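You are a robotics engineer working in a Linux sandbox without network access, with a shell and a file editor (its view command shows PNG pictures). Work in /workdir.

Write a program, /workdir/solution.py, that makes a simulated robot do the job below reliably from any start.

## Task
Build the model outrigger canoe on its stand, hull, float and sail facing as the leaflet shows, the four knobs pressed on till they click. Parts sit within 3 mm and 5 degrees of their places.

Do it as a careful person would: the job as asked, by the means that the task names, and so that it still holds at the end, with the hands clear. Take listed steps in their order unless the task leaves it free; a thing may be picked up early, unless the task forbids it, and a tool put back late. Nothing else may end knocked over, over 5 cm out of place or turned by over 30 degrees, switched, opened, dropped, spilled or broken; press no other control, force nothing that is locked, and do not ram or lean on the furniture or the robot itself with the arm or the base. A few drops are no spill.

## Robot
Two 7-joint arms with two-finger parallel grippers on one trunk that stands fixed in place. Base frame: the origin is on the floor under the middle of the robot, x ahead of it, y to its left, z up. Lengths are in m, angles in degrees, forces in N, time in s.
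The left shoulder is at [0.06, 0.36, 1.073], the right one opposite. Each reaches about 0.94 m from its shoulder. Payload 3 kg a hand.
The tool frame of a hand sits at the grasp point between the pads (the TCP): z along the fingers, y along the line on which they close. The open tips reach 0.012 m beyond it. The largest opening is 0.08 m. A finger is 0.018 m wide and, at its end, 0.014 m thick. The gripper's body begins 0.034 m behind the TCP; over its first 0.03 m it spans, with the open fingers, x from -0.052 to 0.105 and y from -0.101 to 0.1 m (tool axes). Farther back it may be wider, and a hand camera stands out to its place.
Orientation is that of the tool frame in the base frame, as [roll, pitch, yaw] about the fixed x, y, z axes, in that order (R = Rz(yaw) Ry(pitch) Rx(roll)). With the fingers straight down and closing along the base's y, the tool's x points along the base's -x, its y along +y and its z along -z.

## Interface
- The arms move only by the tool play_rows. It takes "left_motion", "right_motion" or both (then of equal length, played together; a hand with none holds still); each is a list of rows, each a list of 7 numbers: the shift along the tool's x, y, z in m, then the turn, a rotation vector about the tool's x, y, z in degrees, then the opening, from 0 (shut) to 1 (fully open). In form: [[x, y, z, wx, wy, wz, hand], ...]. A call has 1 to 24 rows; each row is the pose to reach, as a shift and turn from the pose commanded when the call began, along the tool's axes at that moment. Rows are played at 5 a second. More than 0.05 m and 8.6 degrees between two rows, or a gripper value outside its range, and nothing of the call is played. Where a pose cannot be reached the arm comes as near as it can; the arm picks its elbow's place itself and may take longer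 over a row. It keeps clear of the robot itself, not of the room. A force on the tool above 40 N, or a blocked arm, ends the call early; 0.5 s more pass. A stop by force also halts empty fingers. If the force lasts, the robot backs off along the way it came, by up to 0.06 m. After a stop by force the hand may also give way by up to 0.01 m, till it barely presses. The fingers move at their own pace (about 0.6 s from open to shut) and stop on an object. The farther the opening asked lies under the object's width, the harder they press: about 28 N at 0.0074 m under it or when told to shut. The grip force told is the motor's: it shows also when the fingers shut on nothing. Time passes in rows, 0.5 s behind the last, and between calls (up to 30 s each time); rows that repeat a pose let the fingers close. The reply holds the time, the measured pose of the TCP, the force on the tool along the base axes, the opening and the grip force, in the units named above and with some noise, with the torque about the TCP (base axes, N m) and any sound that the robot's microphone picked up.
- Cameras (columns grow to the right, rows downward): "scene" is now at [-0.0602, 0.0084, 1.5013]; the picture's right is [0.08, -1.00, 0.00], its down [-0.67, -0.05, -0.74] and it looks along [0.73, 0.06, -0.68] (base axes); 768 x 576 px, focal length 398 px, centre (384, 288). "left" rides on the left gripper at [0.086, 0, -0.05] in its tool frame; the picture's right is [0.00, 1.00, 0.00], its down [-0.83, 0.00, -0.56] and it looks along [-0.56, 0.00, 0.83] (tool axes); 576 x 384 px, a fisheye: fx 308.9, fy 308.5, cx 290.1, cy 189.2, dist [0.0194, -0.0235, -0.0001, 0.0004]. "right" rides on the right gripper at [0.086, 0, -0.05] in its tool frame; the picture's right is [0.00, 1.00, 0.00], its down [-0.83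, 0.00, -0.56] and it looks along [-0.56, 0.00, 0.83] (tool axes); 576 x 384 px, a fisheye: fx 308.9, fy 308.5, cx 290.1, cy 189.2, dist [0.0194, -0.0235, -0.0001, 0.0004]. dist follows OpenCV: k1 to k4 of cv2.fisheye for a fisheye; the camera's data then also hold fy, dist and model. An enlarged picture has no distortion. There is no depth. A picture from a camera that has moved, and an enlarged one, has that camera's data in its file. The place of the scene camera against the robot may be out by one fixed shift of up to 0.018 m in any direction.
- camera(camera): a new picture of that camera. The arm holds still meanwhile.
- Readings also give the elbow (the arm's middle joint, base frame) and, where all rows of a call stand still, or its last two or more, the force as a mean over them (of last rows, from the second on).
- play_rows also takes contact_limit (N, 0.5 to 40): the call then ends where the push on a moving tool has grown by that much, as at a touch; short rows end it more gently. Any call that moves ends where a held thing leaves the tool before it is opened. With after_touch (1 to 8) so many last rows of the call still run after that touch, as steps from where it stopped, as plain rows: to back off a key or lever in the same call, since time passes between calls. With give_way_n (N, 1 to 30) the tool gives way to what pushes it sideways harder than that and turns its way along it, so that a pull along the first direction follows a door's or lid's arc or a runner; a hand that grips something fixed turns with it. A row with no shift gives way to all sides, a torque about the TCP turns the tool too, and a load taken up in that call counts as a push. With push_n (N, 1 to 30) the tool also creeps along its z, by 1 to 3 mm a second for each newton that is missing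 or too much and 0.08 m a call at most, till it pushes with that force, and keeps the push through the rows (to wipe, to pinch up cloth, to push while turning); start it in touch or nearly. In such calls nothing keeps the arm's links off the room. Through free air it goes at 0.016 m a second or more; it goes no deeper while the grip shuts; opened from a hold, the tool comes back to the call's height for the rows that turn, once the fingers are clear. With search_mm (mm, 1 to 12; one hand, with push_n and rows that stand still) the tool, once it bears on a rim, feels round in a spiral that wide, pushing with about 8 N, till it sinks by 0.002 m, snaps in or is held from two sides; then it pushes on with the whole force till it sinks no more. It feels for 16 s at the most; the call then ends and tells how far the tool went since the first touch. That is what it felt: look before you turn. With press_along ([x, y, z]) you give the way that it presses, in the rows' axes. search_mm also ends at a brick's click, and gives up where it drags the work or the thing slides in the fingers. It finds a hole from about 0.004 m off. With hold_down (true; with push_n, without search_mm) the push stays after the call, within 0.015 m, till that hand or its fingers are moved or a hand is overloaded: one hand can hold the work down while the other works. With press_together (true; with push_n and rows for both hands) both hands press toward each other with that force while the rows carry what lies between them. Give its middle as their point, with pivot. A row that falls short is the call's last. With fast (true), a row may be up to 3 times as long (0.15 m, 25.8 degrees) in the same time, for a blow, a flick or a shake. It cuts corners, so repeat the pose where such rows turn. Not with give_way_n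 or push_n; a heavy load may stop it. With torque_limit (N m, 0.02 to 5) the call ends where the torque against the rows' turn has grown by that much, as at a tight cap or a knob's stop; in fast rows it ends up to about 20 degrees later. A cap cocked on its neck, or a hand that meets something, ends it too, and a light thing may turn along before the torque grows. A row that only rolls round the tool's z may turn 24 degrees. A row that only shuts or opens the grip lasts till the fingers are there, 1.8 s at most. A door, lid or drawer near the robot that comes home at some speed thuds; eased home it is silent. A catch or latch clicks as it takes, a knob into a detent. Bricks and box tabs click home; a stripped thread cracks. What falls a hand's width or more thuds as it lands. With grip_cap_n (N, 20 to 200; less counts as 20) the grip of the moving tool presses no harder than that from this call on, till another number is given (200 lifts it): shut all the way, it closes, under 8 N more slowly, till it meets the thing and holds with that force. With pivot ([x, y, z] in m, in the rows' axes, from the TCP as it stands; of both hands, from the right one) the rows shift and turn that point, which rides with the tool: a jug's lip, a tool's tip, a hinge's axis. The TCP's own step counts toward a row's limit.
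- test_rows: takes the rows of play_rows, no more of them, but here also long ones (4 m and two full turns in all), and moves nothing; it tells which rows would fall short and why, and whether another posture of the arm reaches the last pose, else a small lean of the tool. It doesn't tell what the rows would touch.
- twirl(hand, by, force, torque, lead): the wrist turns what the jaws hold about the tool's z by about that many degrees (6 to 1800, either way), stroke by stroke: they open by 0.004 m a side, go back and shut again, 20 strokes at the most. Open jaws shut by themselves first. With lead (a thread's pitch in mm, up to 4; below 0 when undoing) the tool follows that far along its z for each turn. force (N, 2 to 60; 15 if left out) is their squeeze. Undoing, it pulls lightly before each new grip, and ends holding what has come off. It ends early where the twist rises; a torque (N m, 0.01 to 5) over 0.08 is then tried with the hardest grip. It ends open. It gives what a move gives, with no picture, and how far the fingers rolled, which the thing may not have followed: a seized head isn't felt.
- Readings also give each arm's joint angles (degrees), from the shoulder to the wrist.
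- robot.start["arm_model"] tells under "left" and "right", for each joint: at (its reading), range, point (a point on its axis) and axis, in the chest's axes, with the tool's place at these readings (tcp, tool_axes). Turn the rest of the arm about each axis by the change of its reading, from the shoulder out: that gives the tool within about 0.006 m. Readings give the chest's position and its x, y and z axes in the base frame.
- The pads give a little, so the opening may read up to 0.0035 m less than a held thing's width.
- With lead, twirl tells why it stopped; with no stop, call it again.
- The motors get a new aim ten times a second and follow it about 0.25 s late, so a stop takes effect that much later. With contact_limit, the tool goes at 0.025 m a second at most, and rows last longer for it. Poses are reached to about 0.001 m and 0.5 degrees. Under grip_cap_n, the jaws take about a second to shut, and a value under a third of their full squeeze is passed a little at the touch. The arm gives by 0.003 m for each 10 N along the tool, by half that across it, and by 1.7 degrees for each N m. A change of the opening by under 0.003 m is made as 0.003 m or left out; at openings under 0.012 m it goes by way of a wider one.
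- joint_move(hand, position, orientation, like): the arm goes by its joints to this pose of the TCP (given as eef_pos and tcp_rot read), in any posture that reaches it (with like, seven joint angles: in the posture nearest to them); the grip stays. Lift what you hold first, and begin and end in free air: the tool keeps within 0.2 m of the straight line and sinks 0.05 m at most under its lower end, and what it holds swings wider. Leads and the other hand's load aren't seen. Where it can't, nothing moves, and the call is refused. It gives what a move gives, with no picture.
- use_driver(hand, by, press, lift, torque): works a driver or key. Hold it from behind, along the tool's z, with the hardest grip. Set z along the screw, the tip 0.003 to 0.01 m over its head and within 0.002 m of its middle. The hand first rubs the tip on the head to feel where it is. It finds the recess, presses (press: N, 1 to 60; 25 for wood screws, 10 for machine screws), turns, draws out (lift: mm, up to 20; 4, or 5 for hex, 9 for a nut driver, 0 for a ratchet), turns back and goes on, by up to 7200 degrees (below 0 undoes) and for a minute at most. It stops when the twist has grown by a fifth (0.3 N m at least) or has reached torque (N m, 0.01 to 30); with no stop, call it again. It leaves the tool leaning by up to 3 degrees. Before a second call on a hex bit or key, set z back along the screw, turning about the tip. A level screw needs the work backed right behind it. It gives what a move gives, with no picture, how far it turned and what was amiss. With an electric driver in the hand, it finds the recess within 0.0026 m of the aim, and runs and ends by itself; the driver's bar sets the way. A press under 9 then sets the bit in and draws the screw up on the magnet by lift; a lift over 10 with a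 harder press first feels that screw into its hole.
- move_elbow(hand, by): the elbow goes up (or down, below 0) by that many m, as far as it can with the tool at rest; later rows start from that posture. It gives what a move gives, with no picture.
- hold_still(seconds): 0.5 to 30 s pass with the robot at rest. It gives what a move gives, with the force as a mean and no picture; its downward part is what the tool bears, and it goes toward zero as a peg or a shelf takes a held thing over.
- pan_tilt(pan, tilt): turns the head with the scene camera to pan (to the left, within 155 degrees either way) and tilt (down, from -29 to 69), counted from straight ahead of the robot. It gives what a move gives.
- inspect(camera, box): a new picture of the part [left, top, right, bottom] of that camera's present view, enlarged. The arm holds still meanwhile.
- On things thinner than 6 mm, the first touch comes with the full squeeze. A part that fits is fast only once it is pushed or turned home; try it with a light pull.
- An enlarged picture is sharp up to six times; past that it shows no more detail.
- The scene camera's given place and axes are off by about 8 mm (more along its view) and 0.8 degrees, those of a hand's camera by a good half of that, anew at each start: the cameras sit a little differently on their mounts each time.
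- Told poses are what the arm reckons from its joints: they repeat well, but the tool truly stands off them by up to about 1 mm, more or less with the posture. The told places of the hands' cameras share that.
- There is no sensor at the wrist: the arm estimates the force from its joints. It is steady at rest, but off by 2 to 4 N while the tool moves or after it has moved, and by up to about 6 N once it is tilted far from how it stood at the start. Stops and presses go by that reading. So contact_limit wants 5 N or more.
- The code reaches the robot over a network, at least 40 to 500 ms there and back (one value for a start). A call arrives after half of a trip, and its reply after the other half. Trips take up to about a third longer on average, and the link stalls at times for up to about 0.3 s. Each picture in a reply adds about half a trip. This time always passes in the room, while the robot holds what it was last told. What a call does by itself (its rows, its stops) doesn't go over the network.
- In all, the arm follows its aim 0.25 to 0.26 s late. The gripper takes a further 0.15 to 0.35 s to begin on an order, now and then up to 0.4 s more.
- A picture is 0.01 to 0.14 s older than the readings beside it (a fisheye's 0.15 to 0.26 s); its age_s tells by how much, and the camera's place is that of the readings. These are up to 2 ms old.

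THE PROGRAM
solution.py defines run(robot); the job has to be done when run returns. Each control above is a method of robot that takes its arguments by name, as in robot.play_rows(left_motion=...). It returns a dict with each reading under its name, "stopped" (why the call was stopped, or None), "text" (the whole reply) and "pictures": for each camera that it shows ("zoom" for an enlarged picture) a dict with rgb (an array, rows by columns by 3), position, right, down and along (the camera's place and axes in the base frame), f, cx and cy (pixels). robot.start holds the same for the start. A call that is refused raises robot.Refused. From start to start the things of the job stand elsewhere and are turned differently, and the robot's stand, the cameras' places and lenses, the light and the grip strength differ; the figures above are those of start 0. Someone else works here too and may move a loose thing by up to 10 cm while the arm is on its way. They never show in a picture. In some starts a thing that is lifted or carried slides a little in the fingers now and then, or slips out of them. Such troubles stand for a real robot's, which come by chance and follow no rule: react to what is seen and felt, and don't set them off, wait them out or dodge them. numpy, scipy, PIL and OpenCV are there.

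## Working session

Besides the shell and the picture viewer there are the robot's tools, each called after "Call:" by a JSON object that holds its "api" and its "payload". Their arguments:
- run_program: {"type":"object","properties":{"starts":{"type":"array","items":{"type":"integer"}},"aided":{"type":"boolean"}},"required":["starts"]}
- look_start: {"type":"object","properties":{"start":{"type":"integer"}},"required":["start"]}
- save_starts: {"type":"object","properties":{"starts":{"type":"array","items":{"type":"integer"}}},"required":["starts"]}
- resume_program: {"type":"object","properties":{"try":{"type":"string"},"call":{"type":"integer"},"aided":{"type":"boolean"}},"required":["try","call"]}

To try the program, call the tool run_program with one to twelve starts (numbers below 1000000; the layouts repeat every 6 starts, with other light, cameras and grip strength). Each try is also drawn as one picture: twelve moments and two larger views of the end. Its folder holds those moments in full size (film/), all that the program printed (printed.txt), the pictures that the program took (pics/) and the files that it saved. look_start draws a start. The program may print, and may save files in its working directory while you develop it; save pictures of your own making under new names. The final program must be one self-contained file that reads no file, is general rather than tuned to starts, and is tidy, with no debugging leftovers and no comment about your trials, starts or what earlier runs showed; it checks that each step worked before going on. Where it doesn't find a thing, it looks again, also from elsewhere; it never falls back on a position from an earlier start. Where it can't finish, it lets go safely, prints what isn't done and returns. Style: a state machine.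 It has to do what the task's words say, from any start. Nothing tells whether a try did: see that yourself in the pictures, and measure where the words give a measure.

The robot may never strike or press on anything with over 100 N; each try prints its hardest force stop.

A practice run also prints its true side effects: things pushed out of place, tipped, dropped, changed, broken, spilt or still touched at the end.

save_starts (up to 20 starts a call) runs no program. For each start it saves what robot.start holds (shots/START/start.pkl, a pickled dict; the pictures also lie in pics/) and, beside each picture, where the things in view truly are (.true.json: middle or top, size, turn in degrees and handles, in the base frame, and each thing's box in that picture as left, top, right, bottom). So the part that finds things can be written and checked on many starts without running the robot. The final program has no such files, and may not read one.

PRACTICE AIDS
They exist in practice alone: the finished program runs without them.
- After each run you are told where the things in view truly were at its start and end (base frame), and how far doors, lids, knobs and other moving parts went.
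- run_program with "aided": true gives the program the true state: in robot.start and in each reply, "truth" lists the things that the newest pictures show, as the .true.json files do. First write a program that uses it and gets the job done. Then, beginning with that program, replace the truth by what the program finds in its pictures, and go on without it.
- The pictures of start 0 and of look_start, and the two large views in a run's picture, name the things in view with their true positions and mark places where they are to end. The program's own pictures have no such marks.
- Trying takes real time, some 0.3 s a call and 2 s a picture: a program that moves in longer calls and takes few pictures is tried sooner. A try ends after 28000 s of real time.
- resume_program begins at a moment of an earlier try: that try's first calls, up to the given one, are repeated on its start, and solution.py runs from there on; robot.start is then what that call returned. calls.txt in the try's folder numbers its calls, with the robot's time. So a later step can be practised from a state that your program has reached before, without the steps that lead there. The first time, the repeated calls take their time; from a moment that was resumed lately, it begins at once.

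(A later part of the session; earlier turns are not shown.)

Call:
{"api": "run_program", "payload": {"starts": [96,97,98,99,100,101,102,103,104,105,106,107]}}

```text
start 96: the program ran to its end; ended at 1110 s after 695 calls; force stops 0; side effects: none; picture: runs/068_start96/film.png
truly, at the start (base frame, m): canoe stand middle [0.804, 0.091, 0.751], turned -93.0 degrees; canoe hull middle [0.643, 0.061, 0.772], turned -81.0 degrees; outrigger float middle [0.865, 0.279, 0.772], turned 0.0 degrees; canoe sail middle [0.852, -0.254, 0.859], turned 155.0 degrees; deck cover middle [0.826, 0.349, 0.763], turned 163.0 degrees; canoe seat middle [0.606, 0.308, 0.749], turned -85.0 degrees; cross boom middle [0.788, -0.094, 0.745], turned -10.0 degrees; deck cover middle [0.842, 0.443, 0.763], turned 35.0 degrees; canoe seat middle [0.707, 0.399, 0.749], turned -92.0 degrees; cross boom middle [0.809, -0.151, 0.745], turned 2.0 degrees; boom knob middle [0.655, -0.194, 0.747], turned 160.0 degrees; boom knob middle [0.641, -0.245, 0.747], turned 145.0 degrees; boom knob middle [0.697, -0.166, 0.747], turned 165.0 degrees; boom knob middle [0.706, -0.224, 0.747], turned 162.0 degrees; mast holder middle [0.796, -0.229, 0.756], turned 155.0 degrees
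truly, at the end (base frame, m): canoe stand middle [0.799, 0.092, 0.751], turned -90.0 degrees; canoe hull middle [0.844, 0.093, 0.789], turned -90.0 degrees; outrigger float middle [0.749, 0.091, 0.789], turned -90.0 degrees; canoe sail middle [0.844, 0.131, 0.889], turned -90.0 degrees; deck cover middle [0.844, -0.055, 0.826], turned -90.0 degrees; canoe seat middle [0.844, 0.178, 0.802], turned 90.0 degrees; cross boom middle [0.797, 0.035, 0.808], turned -179.0 degrees; deck cover middle [0.844, 0.24, 0.826], turned 90.0 degrees; canoe seat middle [0.844, 0.008, 0.802], turned 90.0 degrees; cross boom middle [0.797, 0.15, 0.808], turned 1.0 degrees; boom knob middle [0.75, 0.033, 0.821], turned 142.0 degrees; boom knob middle [0.844, 0.151, 0.821], turned 155.0 degrees; boom knob middle [0.749, 0.149, 0.821], turned 96.0 degrees; boom knob middle [0.844, 0.035, 0.821], turned -173.0 degrees
Trouble: the fingers shut on 0 mm, not on the seat
The canoe is built.

start 97: the program ran to its end; ended at 974 s after 629 calls; force stops 0; side effects: none; picture: runs/068_start97/film.png
truly, at the start (base frame, m): canoe stand middle [0.829, 0.074, 0.751], turned -77.0 degrees; canoe hull middle [0.624, 0.056, 0.772], turned -91.0 degrees; outrigger float middle [0.812, 0.268, 0.772], turned -1.0 degrees; canoe sail middle [0.85, -0.276, 0.859], turned 153.0 degrees; deck cover middle [0.874, 0.346, 0.763], turned -153.0 degrees; canoe seat middle [0.78, 0.332, 0.749], turned -109.0 degrees; cross boom middle [0.802, -0.104, 0.745], turned -8.0 degrees; deck cover middle [0.804, 0.46, 0.763], turned 37.0 degrees; canoe seat middle [0.63, 0.388, 0.749], turned -99.0 degrees; cross boom middle [0.805, -0.15, 0.745], turned 2.0 degrees; boom knob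 middle [0.598, -0.184, 0.747], turned 168.0 degrees; boom knob middle [0.681, -0.155, 0.747], turned 169.0 degrees; boom knob middle [0.636, -0.168, 0.747], turned 179.0 degrees; boom knob middle [0.667, -0.217, 0.747], turned 169.0 degrees
truly, at the end (base frame, m): canoe stand middle [0.831, 0.075, 0.751], turned -89.0 degrees; canoe hull middle [0.877, 0.075, 0.789], turned -89.0 degrees; outrigger float middle [0.781, 0.074, 0.789], turned -89.0 degrees; canoe sail middle [0.876, 0.114, 0.889], turned -89.0 degrees; deck cover middle [0.875, 0.223, 0.826], turned 90.0 degrees; canoe seat middle [0.877, -0.01, 0.802], turned 90.0 degrees; cross boom middle [0.829, 0.018, 0.808], turned 0.0 degrees; deck cover middle [0.878, -0.072, 0.826], turned -89.0 degrees; canoe seat middle [0.875, 0.16, 0.802], turned -89.0 degrees; cross boom middle [0.828, 0.133, 0.808], turned 0.0 degrees; boom knob middle [0.877, 0.017, 0.821], turned 171.0 degrees; boom knob middle [0.78, 0.132, 0.821], turned 144.0 degrees; boom knob middle [0.782, 0.016, 0.821], turned -68.0 degrees; boom knob middle [0.876, 0.133, 0.821], turned 158.0 degrees
Trouble: the seat left the left hand
The canoe is built.

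start 98: the program ran to its end; ended at 1459 s after 970 calls; force stops 0; side effects: none; picture: runs/068_start98/film.png
truly, at the start (base frame, m): canoe stand middle [0.812, 0.076, 0.751], turned -86.0 degrees; canoe hull middle [0.673, 0.027, 0.772], turned -91.0 degrees; outrigger float middle [0.95, 0.273, 0.772], turned 5.0 degrees; canoe sail middle [0.861, -0.255, 0.859], turned 171.0 degrees; deck cover middle [0.785, 0.361, 0.763], turned 176.0 degrees; canoe seat middle [0.649, 0.298, 0.749], turned -108.0 degrees; cross boom middle [0.805, -0.115, 0.745], turned -2.0 degrees; deck cover middle [0.894, 0.451, 0.763], turned 29.0 degrees; canoe seat middle [0.66, 0.367, 0.749], turned -65.0 degrees; cross boom middle [0.828, -0.168, 0.745], turned 6.0 degrees; boom knob middle [0.623, -0.209, 0.747], turned -152.0 degrees; boom knob middle [0.708, -0.278, 0.747], turned -169.0 degrees; boom knob middle [0.613, -0.061, 0.747], turned -162.0 degrees; boom knob middle [0.672, -0.231, 0.747], turned 158.0 degrees; mast holder middle [0.801, -0.246, 0.756], turned 171.0 degrees
truly, at the end (base frame, m): canoe stand middle [0.806, 0.078, 0.751], turned -89.0 degrees; canoe hull middle [0.851, 0.079, 0.789], turned -89.0 degrees; outrigger float middle [0.756, 0.076, 0.789], turned -89.0 degrees; canoe sail middle [0.851, 0.117, 0.889], turned -89.0 degrees; deck cover middle [0.854, -0.07, 0.826], turned -88.0 degrees; canoe seat middle [0.85, 0.163, 0.802], turned 90.0 degrees; cross boom middle [0.805, 0.02, 0.808], turned 1.0 degrees; deck cover middle [0.848, 0.227, 0.826], turned 92.0 degrees; canoe seat middle [0.853, -0.006, 0.802], turned -89.0 degrees; cross boom middle [0.803, 0.136, 0.808], turned 1.0 degrees; boom knob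 middle [0.85, 0.137, 0.821], turned -125.0 degrees; boom knob middle [0.852, 0.021, 0.821], turned -158.0 degrees; boom knob middle [0.755, 0.134, 0.821], turned 145.0 degrees; boom knob middle [0.758, 0.018, 0.821], turned 140.0 degrees
Trouble: the knob is not where it was
Trouble: the cover left the left hand
Trouble: the seat left the left hand
Trouble: the seat left the left hand
The canoe is built.

start 99: the program ran to its end; ended at 916 s after 629 calls; force stops 0; side effects: none; picture: runs/068_start99/film.png
truly, at the start (base frame, m): canoe stand middle [0.808, 0.098, 0.751], turned -98.0 degrees; canoe hull middle [0.662, 0.077, 0.772], turned -91.0 degrees; outrigger float middle [0.843, 0.27, 0.772], turned -2.0 degrees; canoe sail middle [0.89, -0.255, 0.859], turned 152.0 degrees; deck cover middle [0.823, 0.354, 0.763], turned -171.0 degrees; canoe seat middle [0.615, 0.337, 0.749], turned -80.0 degrees; cross boom middle [0.871, -0.082, 0.745], turned 0.0 degrees; deck cover middle [0.722, 0.469, 0.763], turned 18.0 degrees; canoe seat middle [0.825, 0.444, 0.749], turned -130.0 degrees; cross boom middle [0.795, -0.151, 0.745], turned 1.0 degrees; boom knob middle [0.579, -0.17, 0.747], turned -155.0 degrees; boom knob middle [0.742, -0.293, 0.747], turned -170.0 degrees; boom knob middle [0.722, -0.078, 0.747], turned -142.0 degrees; boom knob middle [0.675, -0.148, 0.747], turned 158.0 degrees
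truly, at the end (base frame, m): canoe stand middle [0.808, 0.099, 0.751], turned -91.0 degrees; canoe hull middle [0.853, 0.098, 0.789], turned -91.0 degrees; outrigger float middle [0.759, 0.1, 0.789], turned -91.0 degrees; canoe sail middle [0.854, 0.136, 0.889], turned -91.0 degrees; deck cover middle [0.855, 0.245, 0.826], turned 89.0 degrees; canoe seat middle [0.854, 0.183, 0.802], turned 89.0 degrees; cross boom middle [0.807, 0.156, 0.808], turned -1.0 degrees; deck cover middle [0.852, -0.049, 0.826], turned -91.0 degrees; canoe seat middle [0.852, 0.013, 0.802], turned 89.0 degrees; cross boom middle [0.806, 0.042, 0.808], turned -1.0 degrees; boom knob middle [0.853, 0.04, 0.821], turned -151.0 degrees; boom knob middle [0.854, 0.156, 0.821], turned -174.0 degrees; boom knob middle [0.759, 0.158, 0.821], turned 112.0 degrees; boom knob middle [0.758, 0.042, 0.821], turned -134.0 degrees
Trouble: the cover left the left hand
The canoe is built.

start 100: the program ran to its end; ended at 1095 s after 708 calls; force stops 0; side effects: none; picture: runs/068_start100/film.png
truly, at the start (base frame, m): canoe stand middle [0.8, 0.099, 0.751], turned -91.0 degrees; canoe hull middle [0.635, 0.071, 0.772], turned -97.0 degrees; outrigger float middle [0.833, 0.268, 0.772], turned -4.0 degrees; canoe sail middle [0.87, -0.212, 0.859], turned -153.0 degrees; deck cover middle [0.925, 0.349, 0.763], turned 180.0 degrees; canoe seat middle [0.824, 0.335, 0.749], turned -54.0 degrees; cross boom middle [0.776, -0.069, 0.745], turned 0.0 degrees; deck cover middle [0.827, 0.451, 0.763], turned -20.0 degrees; canoe seat middle [0.706, 0.36, 0.749], turned -120.0 degrees; cross boom middle [0.808, -0.15, 0.745], turned 0.0 degrees; boom knob middle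 [0.677, -0.199, 0.747], turned -176.0 degrees; boom knob middle [0.67, -0.166, 0.747], turned 175.0 degrees; boom knob middle [0.733, -0.107, 0.747], turned -155.0 degrees; boom knob middle [0.618, -0.224, 0.747], turned -153.0 degrees; mast holder middle [0.815, -0.24, 0.756], turned -153.0 degrees
truly, at the end (base frame, m): canoe stand middle [0.798, 0.099, 0.751], turned -90.0 degrees; canoe hull middle [0.842, 0.099, 0.789], turned -90.0 degrees; outrigger float middle [0.748, 0.099, 0.789], turned -90.0 degrees; canoe sail middle [0.843, 0.137, 0.889], turned -90.0 degrees; deck cover middle [0.843, 0.246, 0.826], turned 90.0 degrees; canoe seat middle [0.842, 0.013, 0.802], turned -90.0 degrees; cross boom middle [0.795, 0.041, 0.808], turned 179.0 degrees; deck cover middle [0.842, -0.049, 0.826], turned -90.0 degrees; canoe seat middle [0.843, 0.184, 0.802], turned 90.0 degrees; cross boom middle [0.795, 0.157, 0.808], turned -1.0 degrees; boom knob middle [0.748, 0.041, 0.821], turned 158.0 degrees; boom knob middle [0.843, 0.157, 0.821], turned 147.0 degrees; boom knob middle [0.747, 0.157, 0.821], turned 142.0 degrees; boom knob middle [0.842, 0.041, 0.821], turned -126.0 degrees
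Trouble: the cover is not where it was
Trouble: the cover left the left hand
The canoe is built.

start 101: the program ran to its end; ended at 1017 s after 627 calls; force stops 0; side effects: none; picture: runs/068_start101/film.png
truly, at the start (base frame, m): canoe stand middle [0.806, 0.091, 0.751], turned -95.0 degrees; canoe hull middle [0.654, 0.05, 0.772], turned -95.0 degrees; outrigger float middle [0.806, 0.269, 0.772], turned 2.0 degrees; canoe sail middle [0.859, -0.279, 0.859], turned -175.0 degrees; deck cover middle [0.791, 0.345, 0.763], turned 170.0 degrees; canoe seat middle [0.631, 0.345, 0.749], turned -79.0 degrees; cross boom middle [0.801, -0.088, 0.745], turned 0.0 degrees; deck cover middle [0.804, 0.453, 0.763], turned 34.0 degrees; canoe seat middle [0.668, 0.4, 0.749], turned -81.0 degrees; cross boom middle [0.855, -0.143, 0.745], turned 6.0 degrees; boom knob middle [0.755, -0.181, 0.747], turned -156.0 degrees; boom knob middle [0.629, -0.207, 0.747], turned 170.0 degrees; boom knob middle [0.807, -0.208, 0.747], turned -161.0 degrees; boom knob middle [0.673, -0.229, 0.747], turned 167.0 degrees
truly, at the end (base frame, m): canoe stand middle [0.805, 0.092, 0.751], turned -90.0 degrees; canoe hull middle [0.85, 0.092, 0.789], turned -90.0 degrees; outrigger float middle [0.756, 0.091, 0.789], turned -90.0 degrees; canoe sail middle [0.85, 0.13, 0.889], turned -90.0 degrees; deck cover middle [0.851, 0.24, 0.826], turned 90.0 degrees; canoe seat middle [0.85, 0.177, 0.802], turned 90.0 degrees; cross boom middle [0.804, 0.034, 0.808], turned 0.0 degrees; deck cover middle [0.85, -0.056, 0.826], turned -90.0 degrees; canoe seat middle [0.851, 0.007, 0.802], turned -90.0 degrees; cross boom middle [0.803, 0.15, 0.808], turned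 0.0 degrees; boom knob middle [0.756, 0.033, 0.821], turned -120.0 degrees; boom knob middle [0.85, 0.034, 0.821], turned -176.0 degrees; boom knob middle [0.756, 0.149, 0.821], turned -74.0 degrees; boom knob middle [0.85, 0.15, 0.821], turned -164.0 degrees
The canoe is built.

start 102: the program ran to its end; ended at 921 s after 605 calls; force stops 0; side effects: none; picture: runs/068_start102/film.png
truly, at the start (base frame, m): canoe stand middle [0.804, 0.091, 0.751], turned -93.0 degrees; canoe hull middle [0.643, 0.061, 0.772], turned -81.0 degrees; outrigger float middle [0.865, 0.279, 0.772], turned 0.0 degrees; canoe sail middle [0.852, -0.254, 0.859], turned 155.0 degrees; deck cover middle [0.826, 0.349, 0.763], turned 163.0 degrees; canoe seat middle [0.606, 0.308, 0.749], turned -85.0 degrees; cross boom middle [0.788, -0.094, 0.745], turned -10.0 degrees; deck cover middle [0.842, 0.443, 0.763], turned 35.0 degrees; canoe seat middle [0.707, 0.399, 0.749], turned -92.0 degrees; cross boom middle [0.809, -0.151, 0.745], turned 2.0 degrees; boom knob middle [0.655, -0.194, 0.747], turned 160.0 degrees; boom knob middle [0.641, -0.245, 0.747], turned 145.0 degrees; boom knob middle [0.697, -0.166, 0.747], turned 165.0 degrees; boom knob middle [0.706, -0.224, 0.747], turned 162.0 degrees; mast holder middle [0.796, -0.229, 0.756], turned 155.0 degrees
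truly, at the end (base frame, m): canoe stand middle [0.8, 0.094, 0.751], turned -90.0 degrees; canoe hull middle [0.845, 0.094, 0.789], turned -90.0 degrees; outrigger float middle [0.751, 0.094, 0.789], turned -90.0 degrees; canoe sail middle [0.845, 0.132, 0.889], turned -90.0 degrees; deck cover middle [0.845, -0.054, 0.826], turned -90.0 degrees; canoe seat middle [0.845, 0.179, 0.802], turned 90.0 degrees; cross boom middle [0.798, 0.036, 0.808], turned -180.0 degrees; deck cover middle [0.846, 0.242, 0.826], turned 90.0 degrees; canoe seat middle [0.845, 0.009, 0.802], turned 89.0 degrees; cross boom middle [0.798, 0.152, 0.808], turned 0.0 degrees; boom knob middle [0.845, 0.152, 0.821], turned -178.0 degrees; boom knob middle [0.751, 0.036, 0.821], turned 152.0 degrees; boom knob middle [0.751, 0.152, 0.821], turned 90.0 degrees; boom knob middle [0.845, 0.036, 0.821], turned 179.0 degrees
The canoe is built.

start 103: the program ran to its end; ended at 858 s after 609 calls; force stops 0; side effects: none; picture: runs/068_start103/film.png
truly, at the start (base frame, m): canoe stand middle [0.829, 0.074, 0.751], turned -77.0 degrees; canoe hull middle [0.624, 0.056, 0.772], turned -91.0 degrees; outrigger float middle [0.812, 0.268, 0.772], turned -1.0 degrees; canoe sail middle [0.85, -0.276, 0.859], turned 153.0 degrees; deck cover middle [0.874, 0.346, 0.763], turned -153.0 degrees; canoe seat middle [0.78, 0.332, 0.749], turned -109.0 degrees; cross boom middle [0.802, -0.104, 0.745], turned -8.0 degrees; deck cover middle [0.804, 0.46, 0.763], turned 37.0 degrees; canoe seat middle [0.63, 0.388, 0.749], turned -99.0 degrees; cross boom middle [0.805, -0.15, 0.745], turned 2.0 degrees; boom knob middle [0.598, -0.184, 0.747], turned 168.0 degrees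; boom knob middle [0.681, -0.155, 0.747], turned 169.0 degrees; boom knob middle [0.636, -0.168, 0.747], turned 179.0 degrees; boom knob middle [0.667, -0.217, 0.747], turned 169.0 degrees; mast holder middle [0.796, -0.249, 0.756], turned 153.0 degrees
truly, at the end (base frame, m): canoe stand middle [0.827, 0.074, 0.751], turned -90.0 degrees; canoe hull middle [0.872, 0.074, 0.789], turned -90.0 degrees; outrigger float middle [0.777, 0.073, 0.789], turned -90.0 degrees; canoe sail middle [0.872, 0.112, 0.889], turned -90.0 degrees; deck cover middle [0.871, 0.222, 0.826], turned 91.0 degrees; canoe seat middle [0.873, -0.011, 0.802], turned 90.0 degrees; cross boom middle [0.825, 0.016, 0.808], turned 0.0 degrees; deck cover middle [0.873, -0.074, 0.826], turned -90.0 degrees; canoe seat middle [0.871, 0.159, 0.802], turned -90.0 degrees; cross boom middle [0.825, 0.131, 0.808], turned 1.0 degrees; boom knob middle [0.873, 0.016, 0.821], turned -176.0 degrees; boom knob middle [0.777, 0.131, 0.821], turned -63.0 degrees; boom knob middle [0.777, 0.015, 0.821], turned 157.0 degrees; boom knob middle [0.872, 0.132, 0.821], turned 169.0 degrees
The canoe is built.

start 104: the program ran to its end; ended at 924 s after 655 calls; force stops 0; side effects: none; picture: runs/068_start104/film.png
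truly, at the start (base frame, m): canoe stand middle [0.812, 0.076, 0.751], turned -86.0 degrees; canoe hull middle [0.673, 0.027, 0.772], turned -91.0 degrees; outrigger float middle [0.95, 0.273, 0.772], turned 5.0 degrees; canoe sail middle [0.861, -0.255, 0.859], turned 171.0 degrees; deck cover middle [0.785, 0.361, 0.763], turned 176.0 degrees; canoe seat middle [0.649, 0.298, 0.749], turned -108.0 degrees; cross boom middle [0.805, -0.115, 0.745], turned -2.0 degrees; deck cover middle [0.894, 0.451, 0.763], turned 29.0 degrees; canoe seat middle [0.66, 0.367, 0.749], turned -65.0 degrees; cross boom middle [0.828, -0.168, 0.745], turned 6.0 degrees; boom knob middle [0.623, -0.209, 0.747], turned -152.0 degrees; boom knob middle [0.708, -0.278, 0.747], turned -169.0 degrees; boom knob middle [0.613, -0.061, 0.747], turned -162.0 degrees; boom knob middle [0.672, -0.231, 0.747], turned 158.0 degrees; mast holder middle [0.801, -0.246, 0.756], turned 171.0 degrees
truly, at the end (base frame, m): canoe stand middle [0.811, 0.077, 0.751], turned -90.0 degrees; canoe hull middle [0.857, 0.077, 0.789], turned -90.0 degrees; outrigger float middle [0.762, 0.076, 0.789], turned -90.0 degrees; canoe sail middle [0.856, 0.115, 0.889], turned -90.0 degrees; deck cover middle [0.857, -0.071, 0.826], turned -90.0 degrees; canoe seat middle [0.857, -0.008, 0.802], turned -90.0 degrees; cross boom middle [0.81, 0.019, 0.808], turned 0.0 degrees; deck cover middle [0.856, 0.225, 0.826], turned 91.0 degrees; canoe seat middle [0.856, 0.162, 0.802], turned 90.0 degrees; cross boom middle [0.809, 0.135, 0.808], turned 1.0 degrees; boom knob middle [0.857, 0.019, 0.821], turned -130.0 degrees; boom knob middle [0.856, 0.135, 0.821], turned -160.0 degrees; boom knob middle [0.762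, 0.018, 0.821], turned -172.0 degrees; boom knob middle [0.761, 0.134, 0.821], turned 149.0 degrees
Trouble: the knob is not where it was
The canoe is built.

start 105: the program ran to its end; ended at 1303 s after 722 calls; force stops 0; side effects: none; picture: runs/068_start105/film.png
truly, at the start (base frame, m): canoe stand middle [0.808, 0.098, 0.751], turned -98.0 degrees; canoe hull middle [0.662, 0.077, 0.772], turned -91.0 degrees; outrigger float middle [0.843, 0.269, 0.772], turned -2.0 degrees; canoe sail middle [0.89, -0.255, 0.859], turned 152.0 degrees; deck cover middle [0.823, 0.354, 0.763], turned -171.0 degrees; canoe seat middle [0.615, 0.337, 0.749], turned -80.0 degrees; cross boom middle [0.871, -0.083, 0.745], turned 0.0 degrees; deck cover middle [0.722, 0.469, 0.763], turned 18.0 degrees; canoe seat middle [0.825, 0.443, 0.749], turned -130.0 degrees; cross boom middle [0.795, -0.152, 0.745], turned 1.0 degrees; boom knob middle [0.579, -0.171, 0.747], turned -155.0 degrees; boom knob middle [0.742, -0.294, 0.747], turned -170.0 degrees; boom knob middle [0.722, -0.078, 0.747], turned -142.0 degrees; boom knob middle [0.675, -0.149, 0.747], turned 158.0 degrees
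truly, at the end (base frame, m): canoe stand middle [0.807, 0.102, 0.751], turned -90.0 degrees; canoe hull middle [0.852, 0.102, 0.789], turned -90.0 degrees; outrigger float middle [0.757, 0.101, 0.789], turned -89.0 degrees; canoe sail middle [0.852, 0.14, 0.889], turned -90.0 degrees; deck cover middle [0.852, 0.249, 0.826], turned 90.0 degrees; canoe seat middle [0.852, 0.186, 0.802], turned 90.0 degrees; cross boom middle [0.804, 0.159, 0.808], turned -180.0 degrees; deck cover middle [0.853, -0.046, 0.826], turned -90.0 degrees; canoe seat middle [0.853, 0.017, 0.802], turned 90.0 degrees; cross boom middle [0.806, 0.044, 0.808], turned 0.0 degrees; boom knob middle [0.853, 0.044, 0.821], turned -143.0 degrees; boom knob middle [0.852, 0.16, 0.821], turned -138.0 degrees; boom knob middle [0.757, 0.159, 0.821], turned 114.0 degrees; boom knob middle [0.758, 0.043, 0.821], turned -121.0 degrees
Trouble: the stand is not where it was
Trouble: the boom left the right hand
The canoe is built.

start 106: the program ran to its end; ended at 954 s after 646 calls; force stops 0; side effects: none; picture: runs/068_start106/film.png
truly, at the start (base frame, m): canoe stand middle [0.8, 0.099, 0.751], turned -92.0 degrees; canoe hull middle [0.635, 0.071, 0.772], turned -97.0 degrees; outrigger float middle [0.833, 0.268, 0.772], turned -4.0 degrees; canoe sail middle [0.87, -0.212, 0.859], turned -153.0 degrees; deck cover middle [0.925, 0.349, 0.763], turned 180.0 degrees; canoe seat middle [0.824, 0.335, 0.749], turned -54.0 degrees; cross boom middle [0.776, -0.07, 0.745], turned 0.0 degrees; deck cover middle [0.827, 0.451, 0.763], turned -20.0 degrees; canoe seat middle [0.707, 0.359, 0.749], turned -120.0 degrees; cross boom middle [0.808, -0.151, 0.745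], turned 0.0 degrees; boom knob middle [0.677, -0.199, 0.747], turned -176.0 degrees; boom knob middle [0.669, -0.166, 0.747], turned 175.0 degrees; boom knob middle [0.733, -0.107, 0.747], turned -155.0 degrees; boom knob middle [0.618, -0.224, 0.747], turned -153.0 degrees; mast holder middle [0.815, -0.24, 0.756], turned -153.0 degrees
truly, at the end (base frame, m): canoe stand middle [0.797, 0.1, 0.751], turned -90.0 degrees; canoe hull middle [0.841, 0.101, 0.789], turned -90.0 degrees; outrigger float middle [0.747, 0.1, 0.789], turned -90.0 degrees; canoe sail middle [0.842, 0.139, 0.889], turned -90.0 degrees; deck cover middle [0.841, 0.248, 0.826], turned 90.0 degrees; canoe seat middle [0.841, 0.016, 0.802], turned -90.0 degrees; cross boom middle [0.795, 0.043, 0.808], turned 180.0 degrees; deck cover middle [0.842, -0.047, 0.826], turned -89.0 degrees; canoe seat middle [0.841, 0.185, 0.802], turned 90.0 degrees; cross boom middle [0.794, 0.158, 0.808], turned 0.0 degrees; boom knob middle [0.841, 0.159, 0.821], turned 158.0 degrees; boom knob middle [0.747, 0.042, 0.821], turned 131.0 degrees; boom knob middle [0.746, 0.158, 0.821], turned 108.0 degrees; boom knob middle [0.842, 0.043, 0.821], turned -128.0 degrees
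Trouble: the cover is not where it was
The canoe is built.

start 107: the program ran to its end; ended at 1020 s after 587 calls; force stops 0; side effects: none; picture: runs/068_start107/film.png
truly, at the start (base frame, m): canoe stand middle [0.806, 0.091, 0.751], turned -96.0 degrees; canoe hull middle [0.654, 0.05, 0.772], turned -95.0 degrees; outrigger float middle [0.806, 0.269, 0.772], turned 2.0 degrees; canoe sail middle [0.859, -0.279, 0.859], turned -175.0 degrees; deck cover middle [0.792, 0.344, 0.763], turned 170.0 degrees; canoe seat middle [0.631, 0.345, 0.749], turned -79.0 degrees; cross boom middle [0.801, -0.088, 0.745], turned 0.0 degrees; deck cover middle [0.804, 0.452, 0.763], turned 34.0 degrees; canoe seat middle [0.668, 0.4, 0.749], turned -81.0 degrees; cross boom middle [0.855, -0.143, 0.745], turned 6.0 degrees; boom knob middle [0.755, -0.181, 0.747], turned -156.0 degrees; boom knob middle [0.629, -0.207, 0.747], turned 170.0 degrees; boom knob middle [0.807, -0.208, 0.747], turned -161.0 degrees; boom knob middle [0.673, -0.229, 0.747], turned 167.0 degrees
truly, at the end (base frame, m): canoe stand middle [0.808, 0.094, 0.751], turned -90.0 degrees; canoe hull middle [0.853, 0.095, 0.789], turned -90.0 degrees; outrigger float middle [0.758, 0.094, 0.789], turned -90.0 degrees; canoe sail middle [0.853, 0.133, 0.889], turned -90.0 degrees; deck cover middle [0.854, 0.242, 0.826], turned 90.0 degrees; canoe seat middle [0.853, 0.179, 0.802], turned 90.0 degrees; cross boom middle [0.806, 0.036, 0.808], turned 1.0 degrees; deck cover middle [0.852, -0.053, 0.826], turned -91.0 degrees; canoe seat middle [0.853, 0.01, 0.802], turned -90.0 degrees; cross boom middle [0.805, 0.152, 0.808], turned 0.0 degrees; boom knob middle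 [0.758, 0.036, 0.821], turned -99.0 degrees; boom knob middle [0.853, 0.153, 0.821], turned -179.0 degrees; boom knob middle [0.758, 0.152, 0.821], turned -62.0 degrees; boom knob middle [0.853, 0.037, 0.821], turned -172.0 degrees
The canoe is built.
```

```bash
cd /workdir; cat > dev/measure068.py <<'E'
import numpy as np
# start: stand at the start (x y yaw) | stand hull float sail cover seat boom cover seat boom knob*4 as x,y,yaw (mm, deg); all heights read as nominal
D={
96:'804,91,-93|799,92,-90 844,93,-90 749,91,-90 844,131,-90 844,-55,-90 844,178,90 797,35,-179 844,240,90 844,8,90 797,150,1 750,33,0 844,151,0 749,149,0 844,35,0',
97:'829,74,-77|831,75,-89 877,75,-89 781,74,-89 876,114,-89 875,223,90 877,-10,90 829,18,0 878,-72,-89 875,160,-89 828,133,0 877,17,0 780,132,0 782,16,0 876,133,0',
98:'812,76,-86|806,78,-89 851,79,-89 756,76,-89 851,117,-89 854,-70,-88 850,163,90 805,20,1 848,227,92 853,-6,-89 803,136,1 850,137,0 852,21,0 755,134,0 758,18,0',
99:'808,98,-98|808,99,-91 853,98,-91 759,100,-91 854,136,-91 855,245,89 854,183,89 807,156,-1 852,-49,-91 852,13,89 806,42,-1 853,40,0 854,156,0 759,158,0 758,42,0',
100:'800,99,-91|798,99,-90 842,99,-90 748,99,-90 843,137,-90 843,246,90 842,13,-90 795,41,179 842,-49,-90 843,184,90 795,157,-1 748,41,0 843,157,0 747,157,0 842,41,0',
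101:'806,91,-95|805,92,-90 850,92,-90 756,91,-90 850,130,-90 851,240,90 850,177,90 804,34,0 850,-56,-90 851,7,-90 803,150,0 756,33,0 850,34,0 756,149,0 850,150,0',
102:'804,91,-93|800,94,-90 845,94,-90 751,94,-90 845,132,-90 845,-54,-90 845,179,90 798,36,-180 846,242,90 845,9,89 798,152,0 845,152,0 751,36,0 751,152,0 845,36,0',
103:'829,74,-77|827,74,-90 872,74,-90 777,73,-90 872,112,-90 871,222,91 873,-11,90 825,16,0 873,-74,-90 871,159,-90 825,131,1 873,16,0 777,131,0 777,15,0 872,132,0',
104:'812,76,-86|811,77,-90 857,77,-90 762,76,-90 856,115,-90 857,-71,-90 857,-8,-90 810,19,0 856,225,91 856,162,90 809,135,1 857,19,0 856,135,0 762,18,0 761,134,0',
105:'808,98,-98|807,102,-90 852,102,-90 757,101,-89 852,140,-90 852,249,90 852,186,90 804,159,-180 853,-46,-90 853,17,90 806,44,0 853,44,0 852,160,0 757,159,0 758,43,0',
106:'800,99,-92|797,100,-90 841,101,-90 747,100,-90 842,139,-90 841,248,90 841,16,-90 795,43,180 842,-47,-89 841,185,90 794,158,0 841,159,0 747,42,0 746,158,0 842,43,0',
107:'806,91,-96|808,94,-90 853,95,-90 758,94,-90 853,133,-90 854,242,90 853,179,90 806,36,1 852,-53,-91 853,10,-90 805,152,0 758,36,0 853,153,0 758,152,0 853,37,0'}
K='hull float sail cover seat boom cover seat boom knob knob knob knob'.split()
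P=dict(hull=[(45,0,-90)],float=[(-50,0,-90)],sail=[(45,38,-90)],cover=[(45,148,90),(45,-148,-90)],seat=[(45,85,90),(45,-85,90)],boom=[(-2.5,58,0),(-2.5,-58,0)],knob=[(x,y,0) for x in(45,-50) for y in(58,-58)])
for s,t in D.items():
    a,b=t.split('|'); home=np.array(a.split(','),float); v=np.array([p.split(',') for p in b.split()],float); st=v[0]; th=np.radians(st[2]+90)
    R=np.array([[np.cos(th),np.sin(th)],[-np.sin(th),np.cos(th)]]); E=[];used=set()
    for k,p in zip(K,v[1:]):
        l=R@(p[:2]-st[:2]); g=min(P[k],key=lambda g:np.linalg.norm(l-g[:2])); used.add((k,g)); per=180 if k in('seat','boom') else 360
        E.append((np.linalg.norm(l-g[:2]),0 if k=='knob' else abs((p[2]-np.degrees(th)-g[2]+per/2)%per-per/2),k))
    print(s,len(used),'places; worst %.1f mm (%s), %.0f deg; stand %.0f mm, %.0f deg off its start'%(max(E)[0],max(E)[2],max(e[1] for e in E),np.linalg.norm(st[:2]-home[:2]),abs(st[2]-home[2])))
E
python3 dev/measure068.py; cmp solution.py dev/final_068.py && cmp solution.py runs/068_start107/solution.py && echo same; grep -n -i "open(\|pickle\|truth\|start [0-9]\|debug\|TODO" solution.py; head -30 solution.py
```

```text
96 13 places; worst 1.4 mm (knob), 1 deg; stand 5 mm, 3 deg off its start
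97 13 places; worst 1.8 mm (cover), 1 deg; stand 2 mm, 12 deg off its start
98 13 places; worst 1.5 mm (knob), 1 deg; stand 6 mm, 3 deg off its start
99 13 places; worst 1.8 mm (boom), 0 deg; stand 1 mm, 7 deg off its start
100 13 places; worst 1.4 mm (seat), 1 deg; stand 2 mm, 1 deg off its start
101 13 places; worst 1.5 mm (boom), 0 deg; stand 1 mm, 5 deg off its start
102 13 places; worst 1.0 mm (knob), 1 deg; stand 5 mm, 3 deg off its start
103 13 places; worst 1.1 mm (boom), 1 deg; stand 2 mm, 13 deg off its start
104 13 places; worst 1.5 mm (boom), 1 deg; stand 1 mm, 4 deg off its start
105 13 places; worst 1.5 mm (boom), 1 deg; stand 4 mm, 8 deg off its start
106 13 places; worst 1.4 mm (seat), 1 deg; stand 3 mm, 2 deg off its start
107 13 places; worst 1.4 mm (cover), 1 deg; stand 4 mm, 6 deg off its start
same
"""Builds the model outrigger canoe on its stand.

The hand cameras find each thing by its colour and then fit a model of its edges. The stand is slid into easy reach,
the parts are fitted in the leaflet's order under the camera's eye, and the stand is pushed back. The class Job at
the end is the state machine; after any trouble it frees the hands, looks at the table anew and goes on from there.
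"""
import itertools
from contextlib import suppress
from dataclasses import dataclass
from functools import cached_property

import cv2
import numpy as np
from scipy.spatial import ConvexHull, cKDTree
from scipy.spatial.transform import Rotation

MM = 0.001
DEG = np.pi / 180
UP = np.array([0.0, 0.0, 1.0])


# ---------------------------------------------------------------- geometry

def turn(axis, degrees):
    """Rotation matrix about the axis 'x', 'y' or 'z'."""
    return Rotation.from_euler(axis, degrees, degrees=True).as_matrix()


def frame(position=(0, 0, 0), rotation=np.eye(3)):
    pose = np.eye(4)
```

View /workdir/runs/068_start98/film.png

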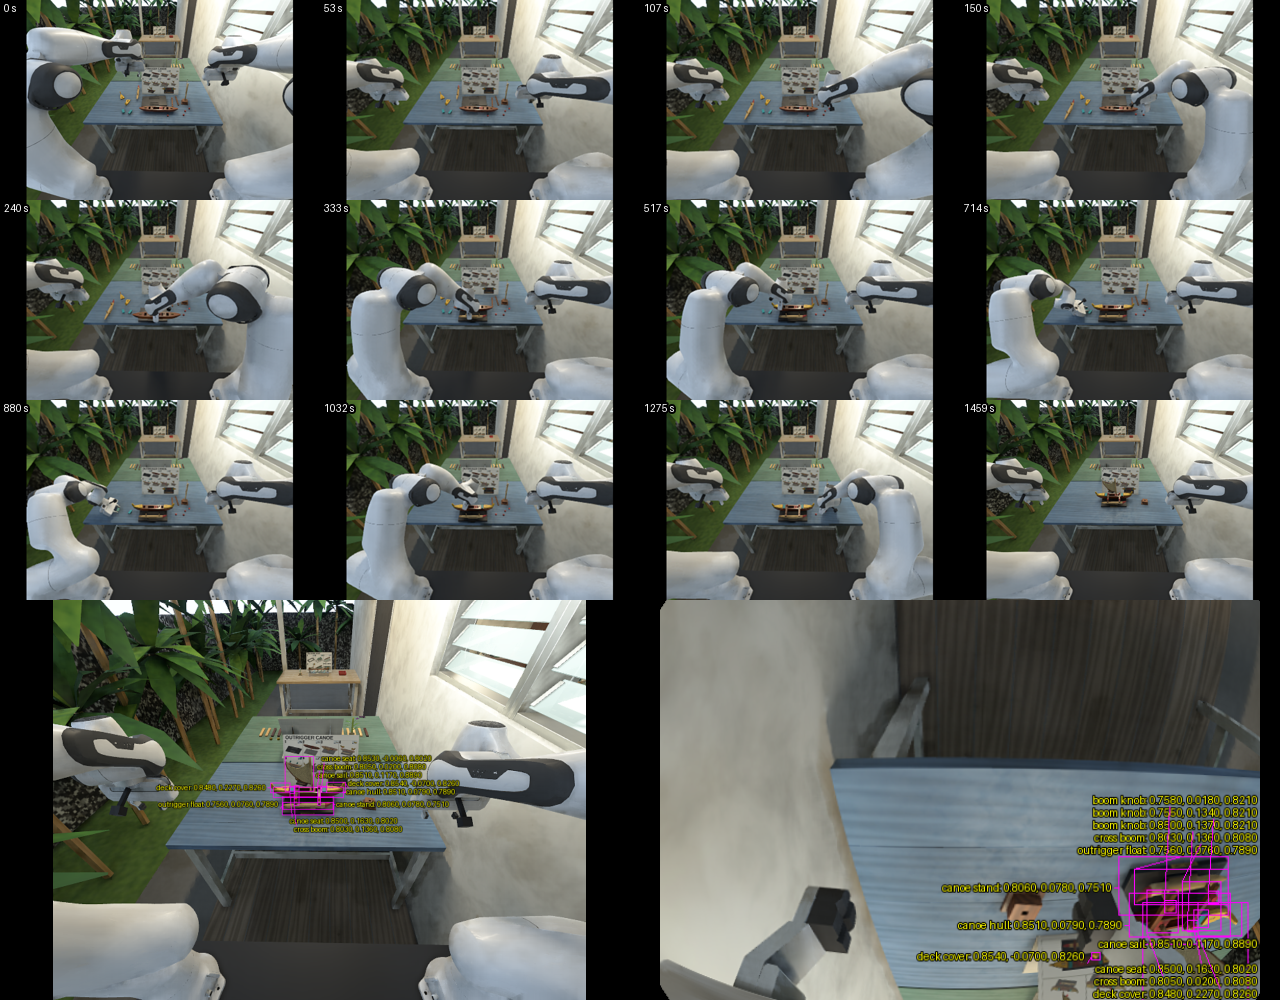

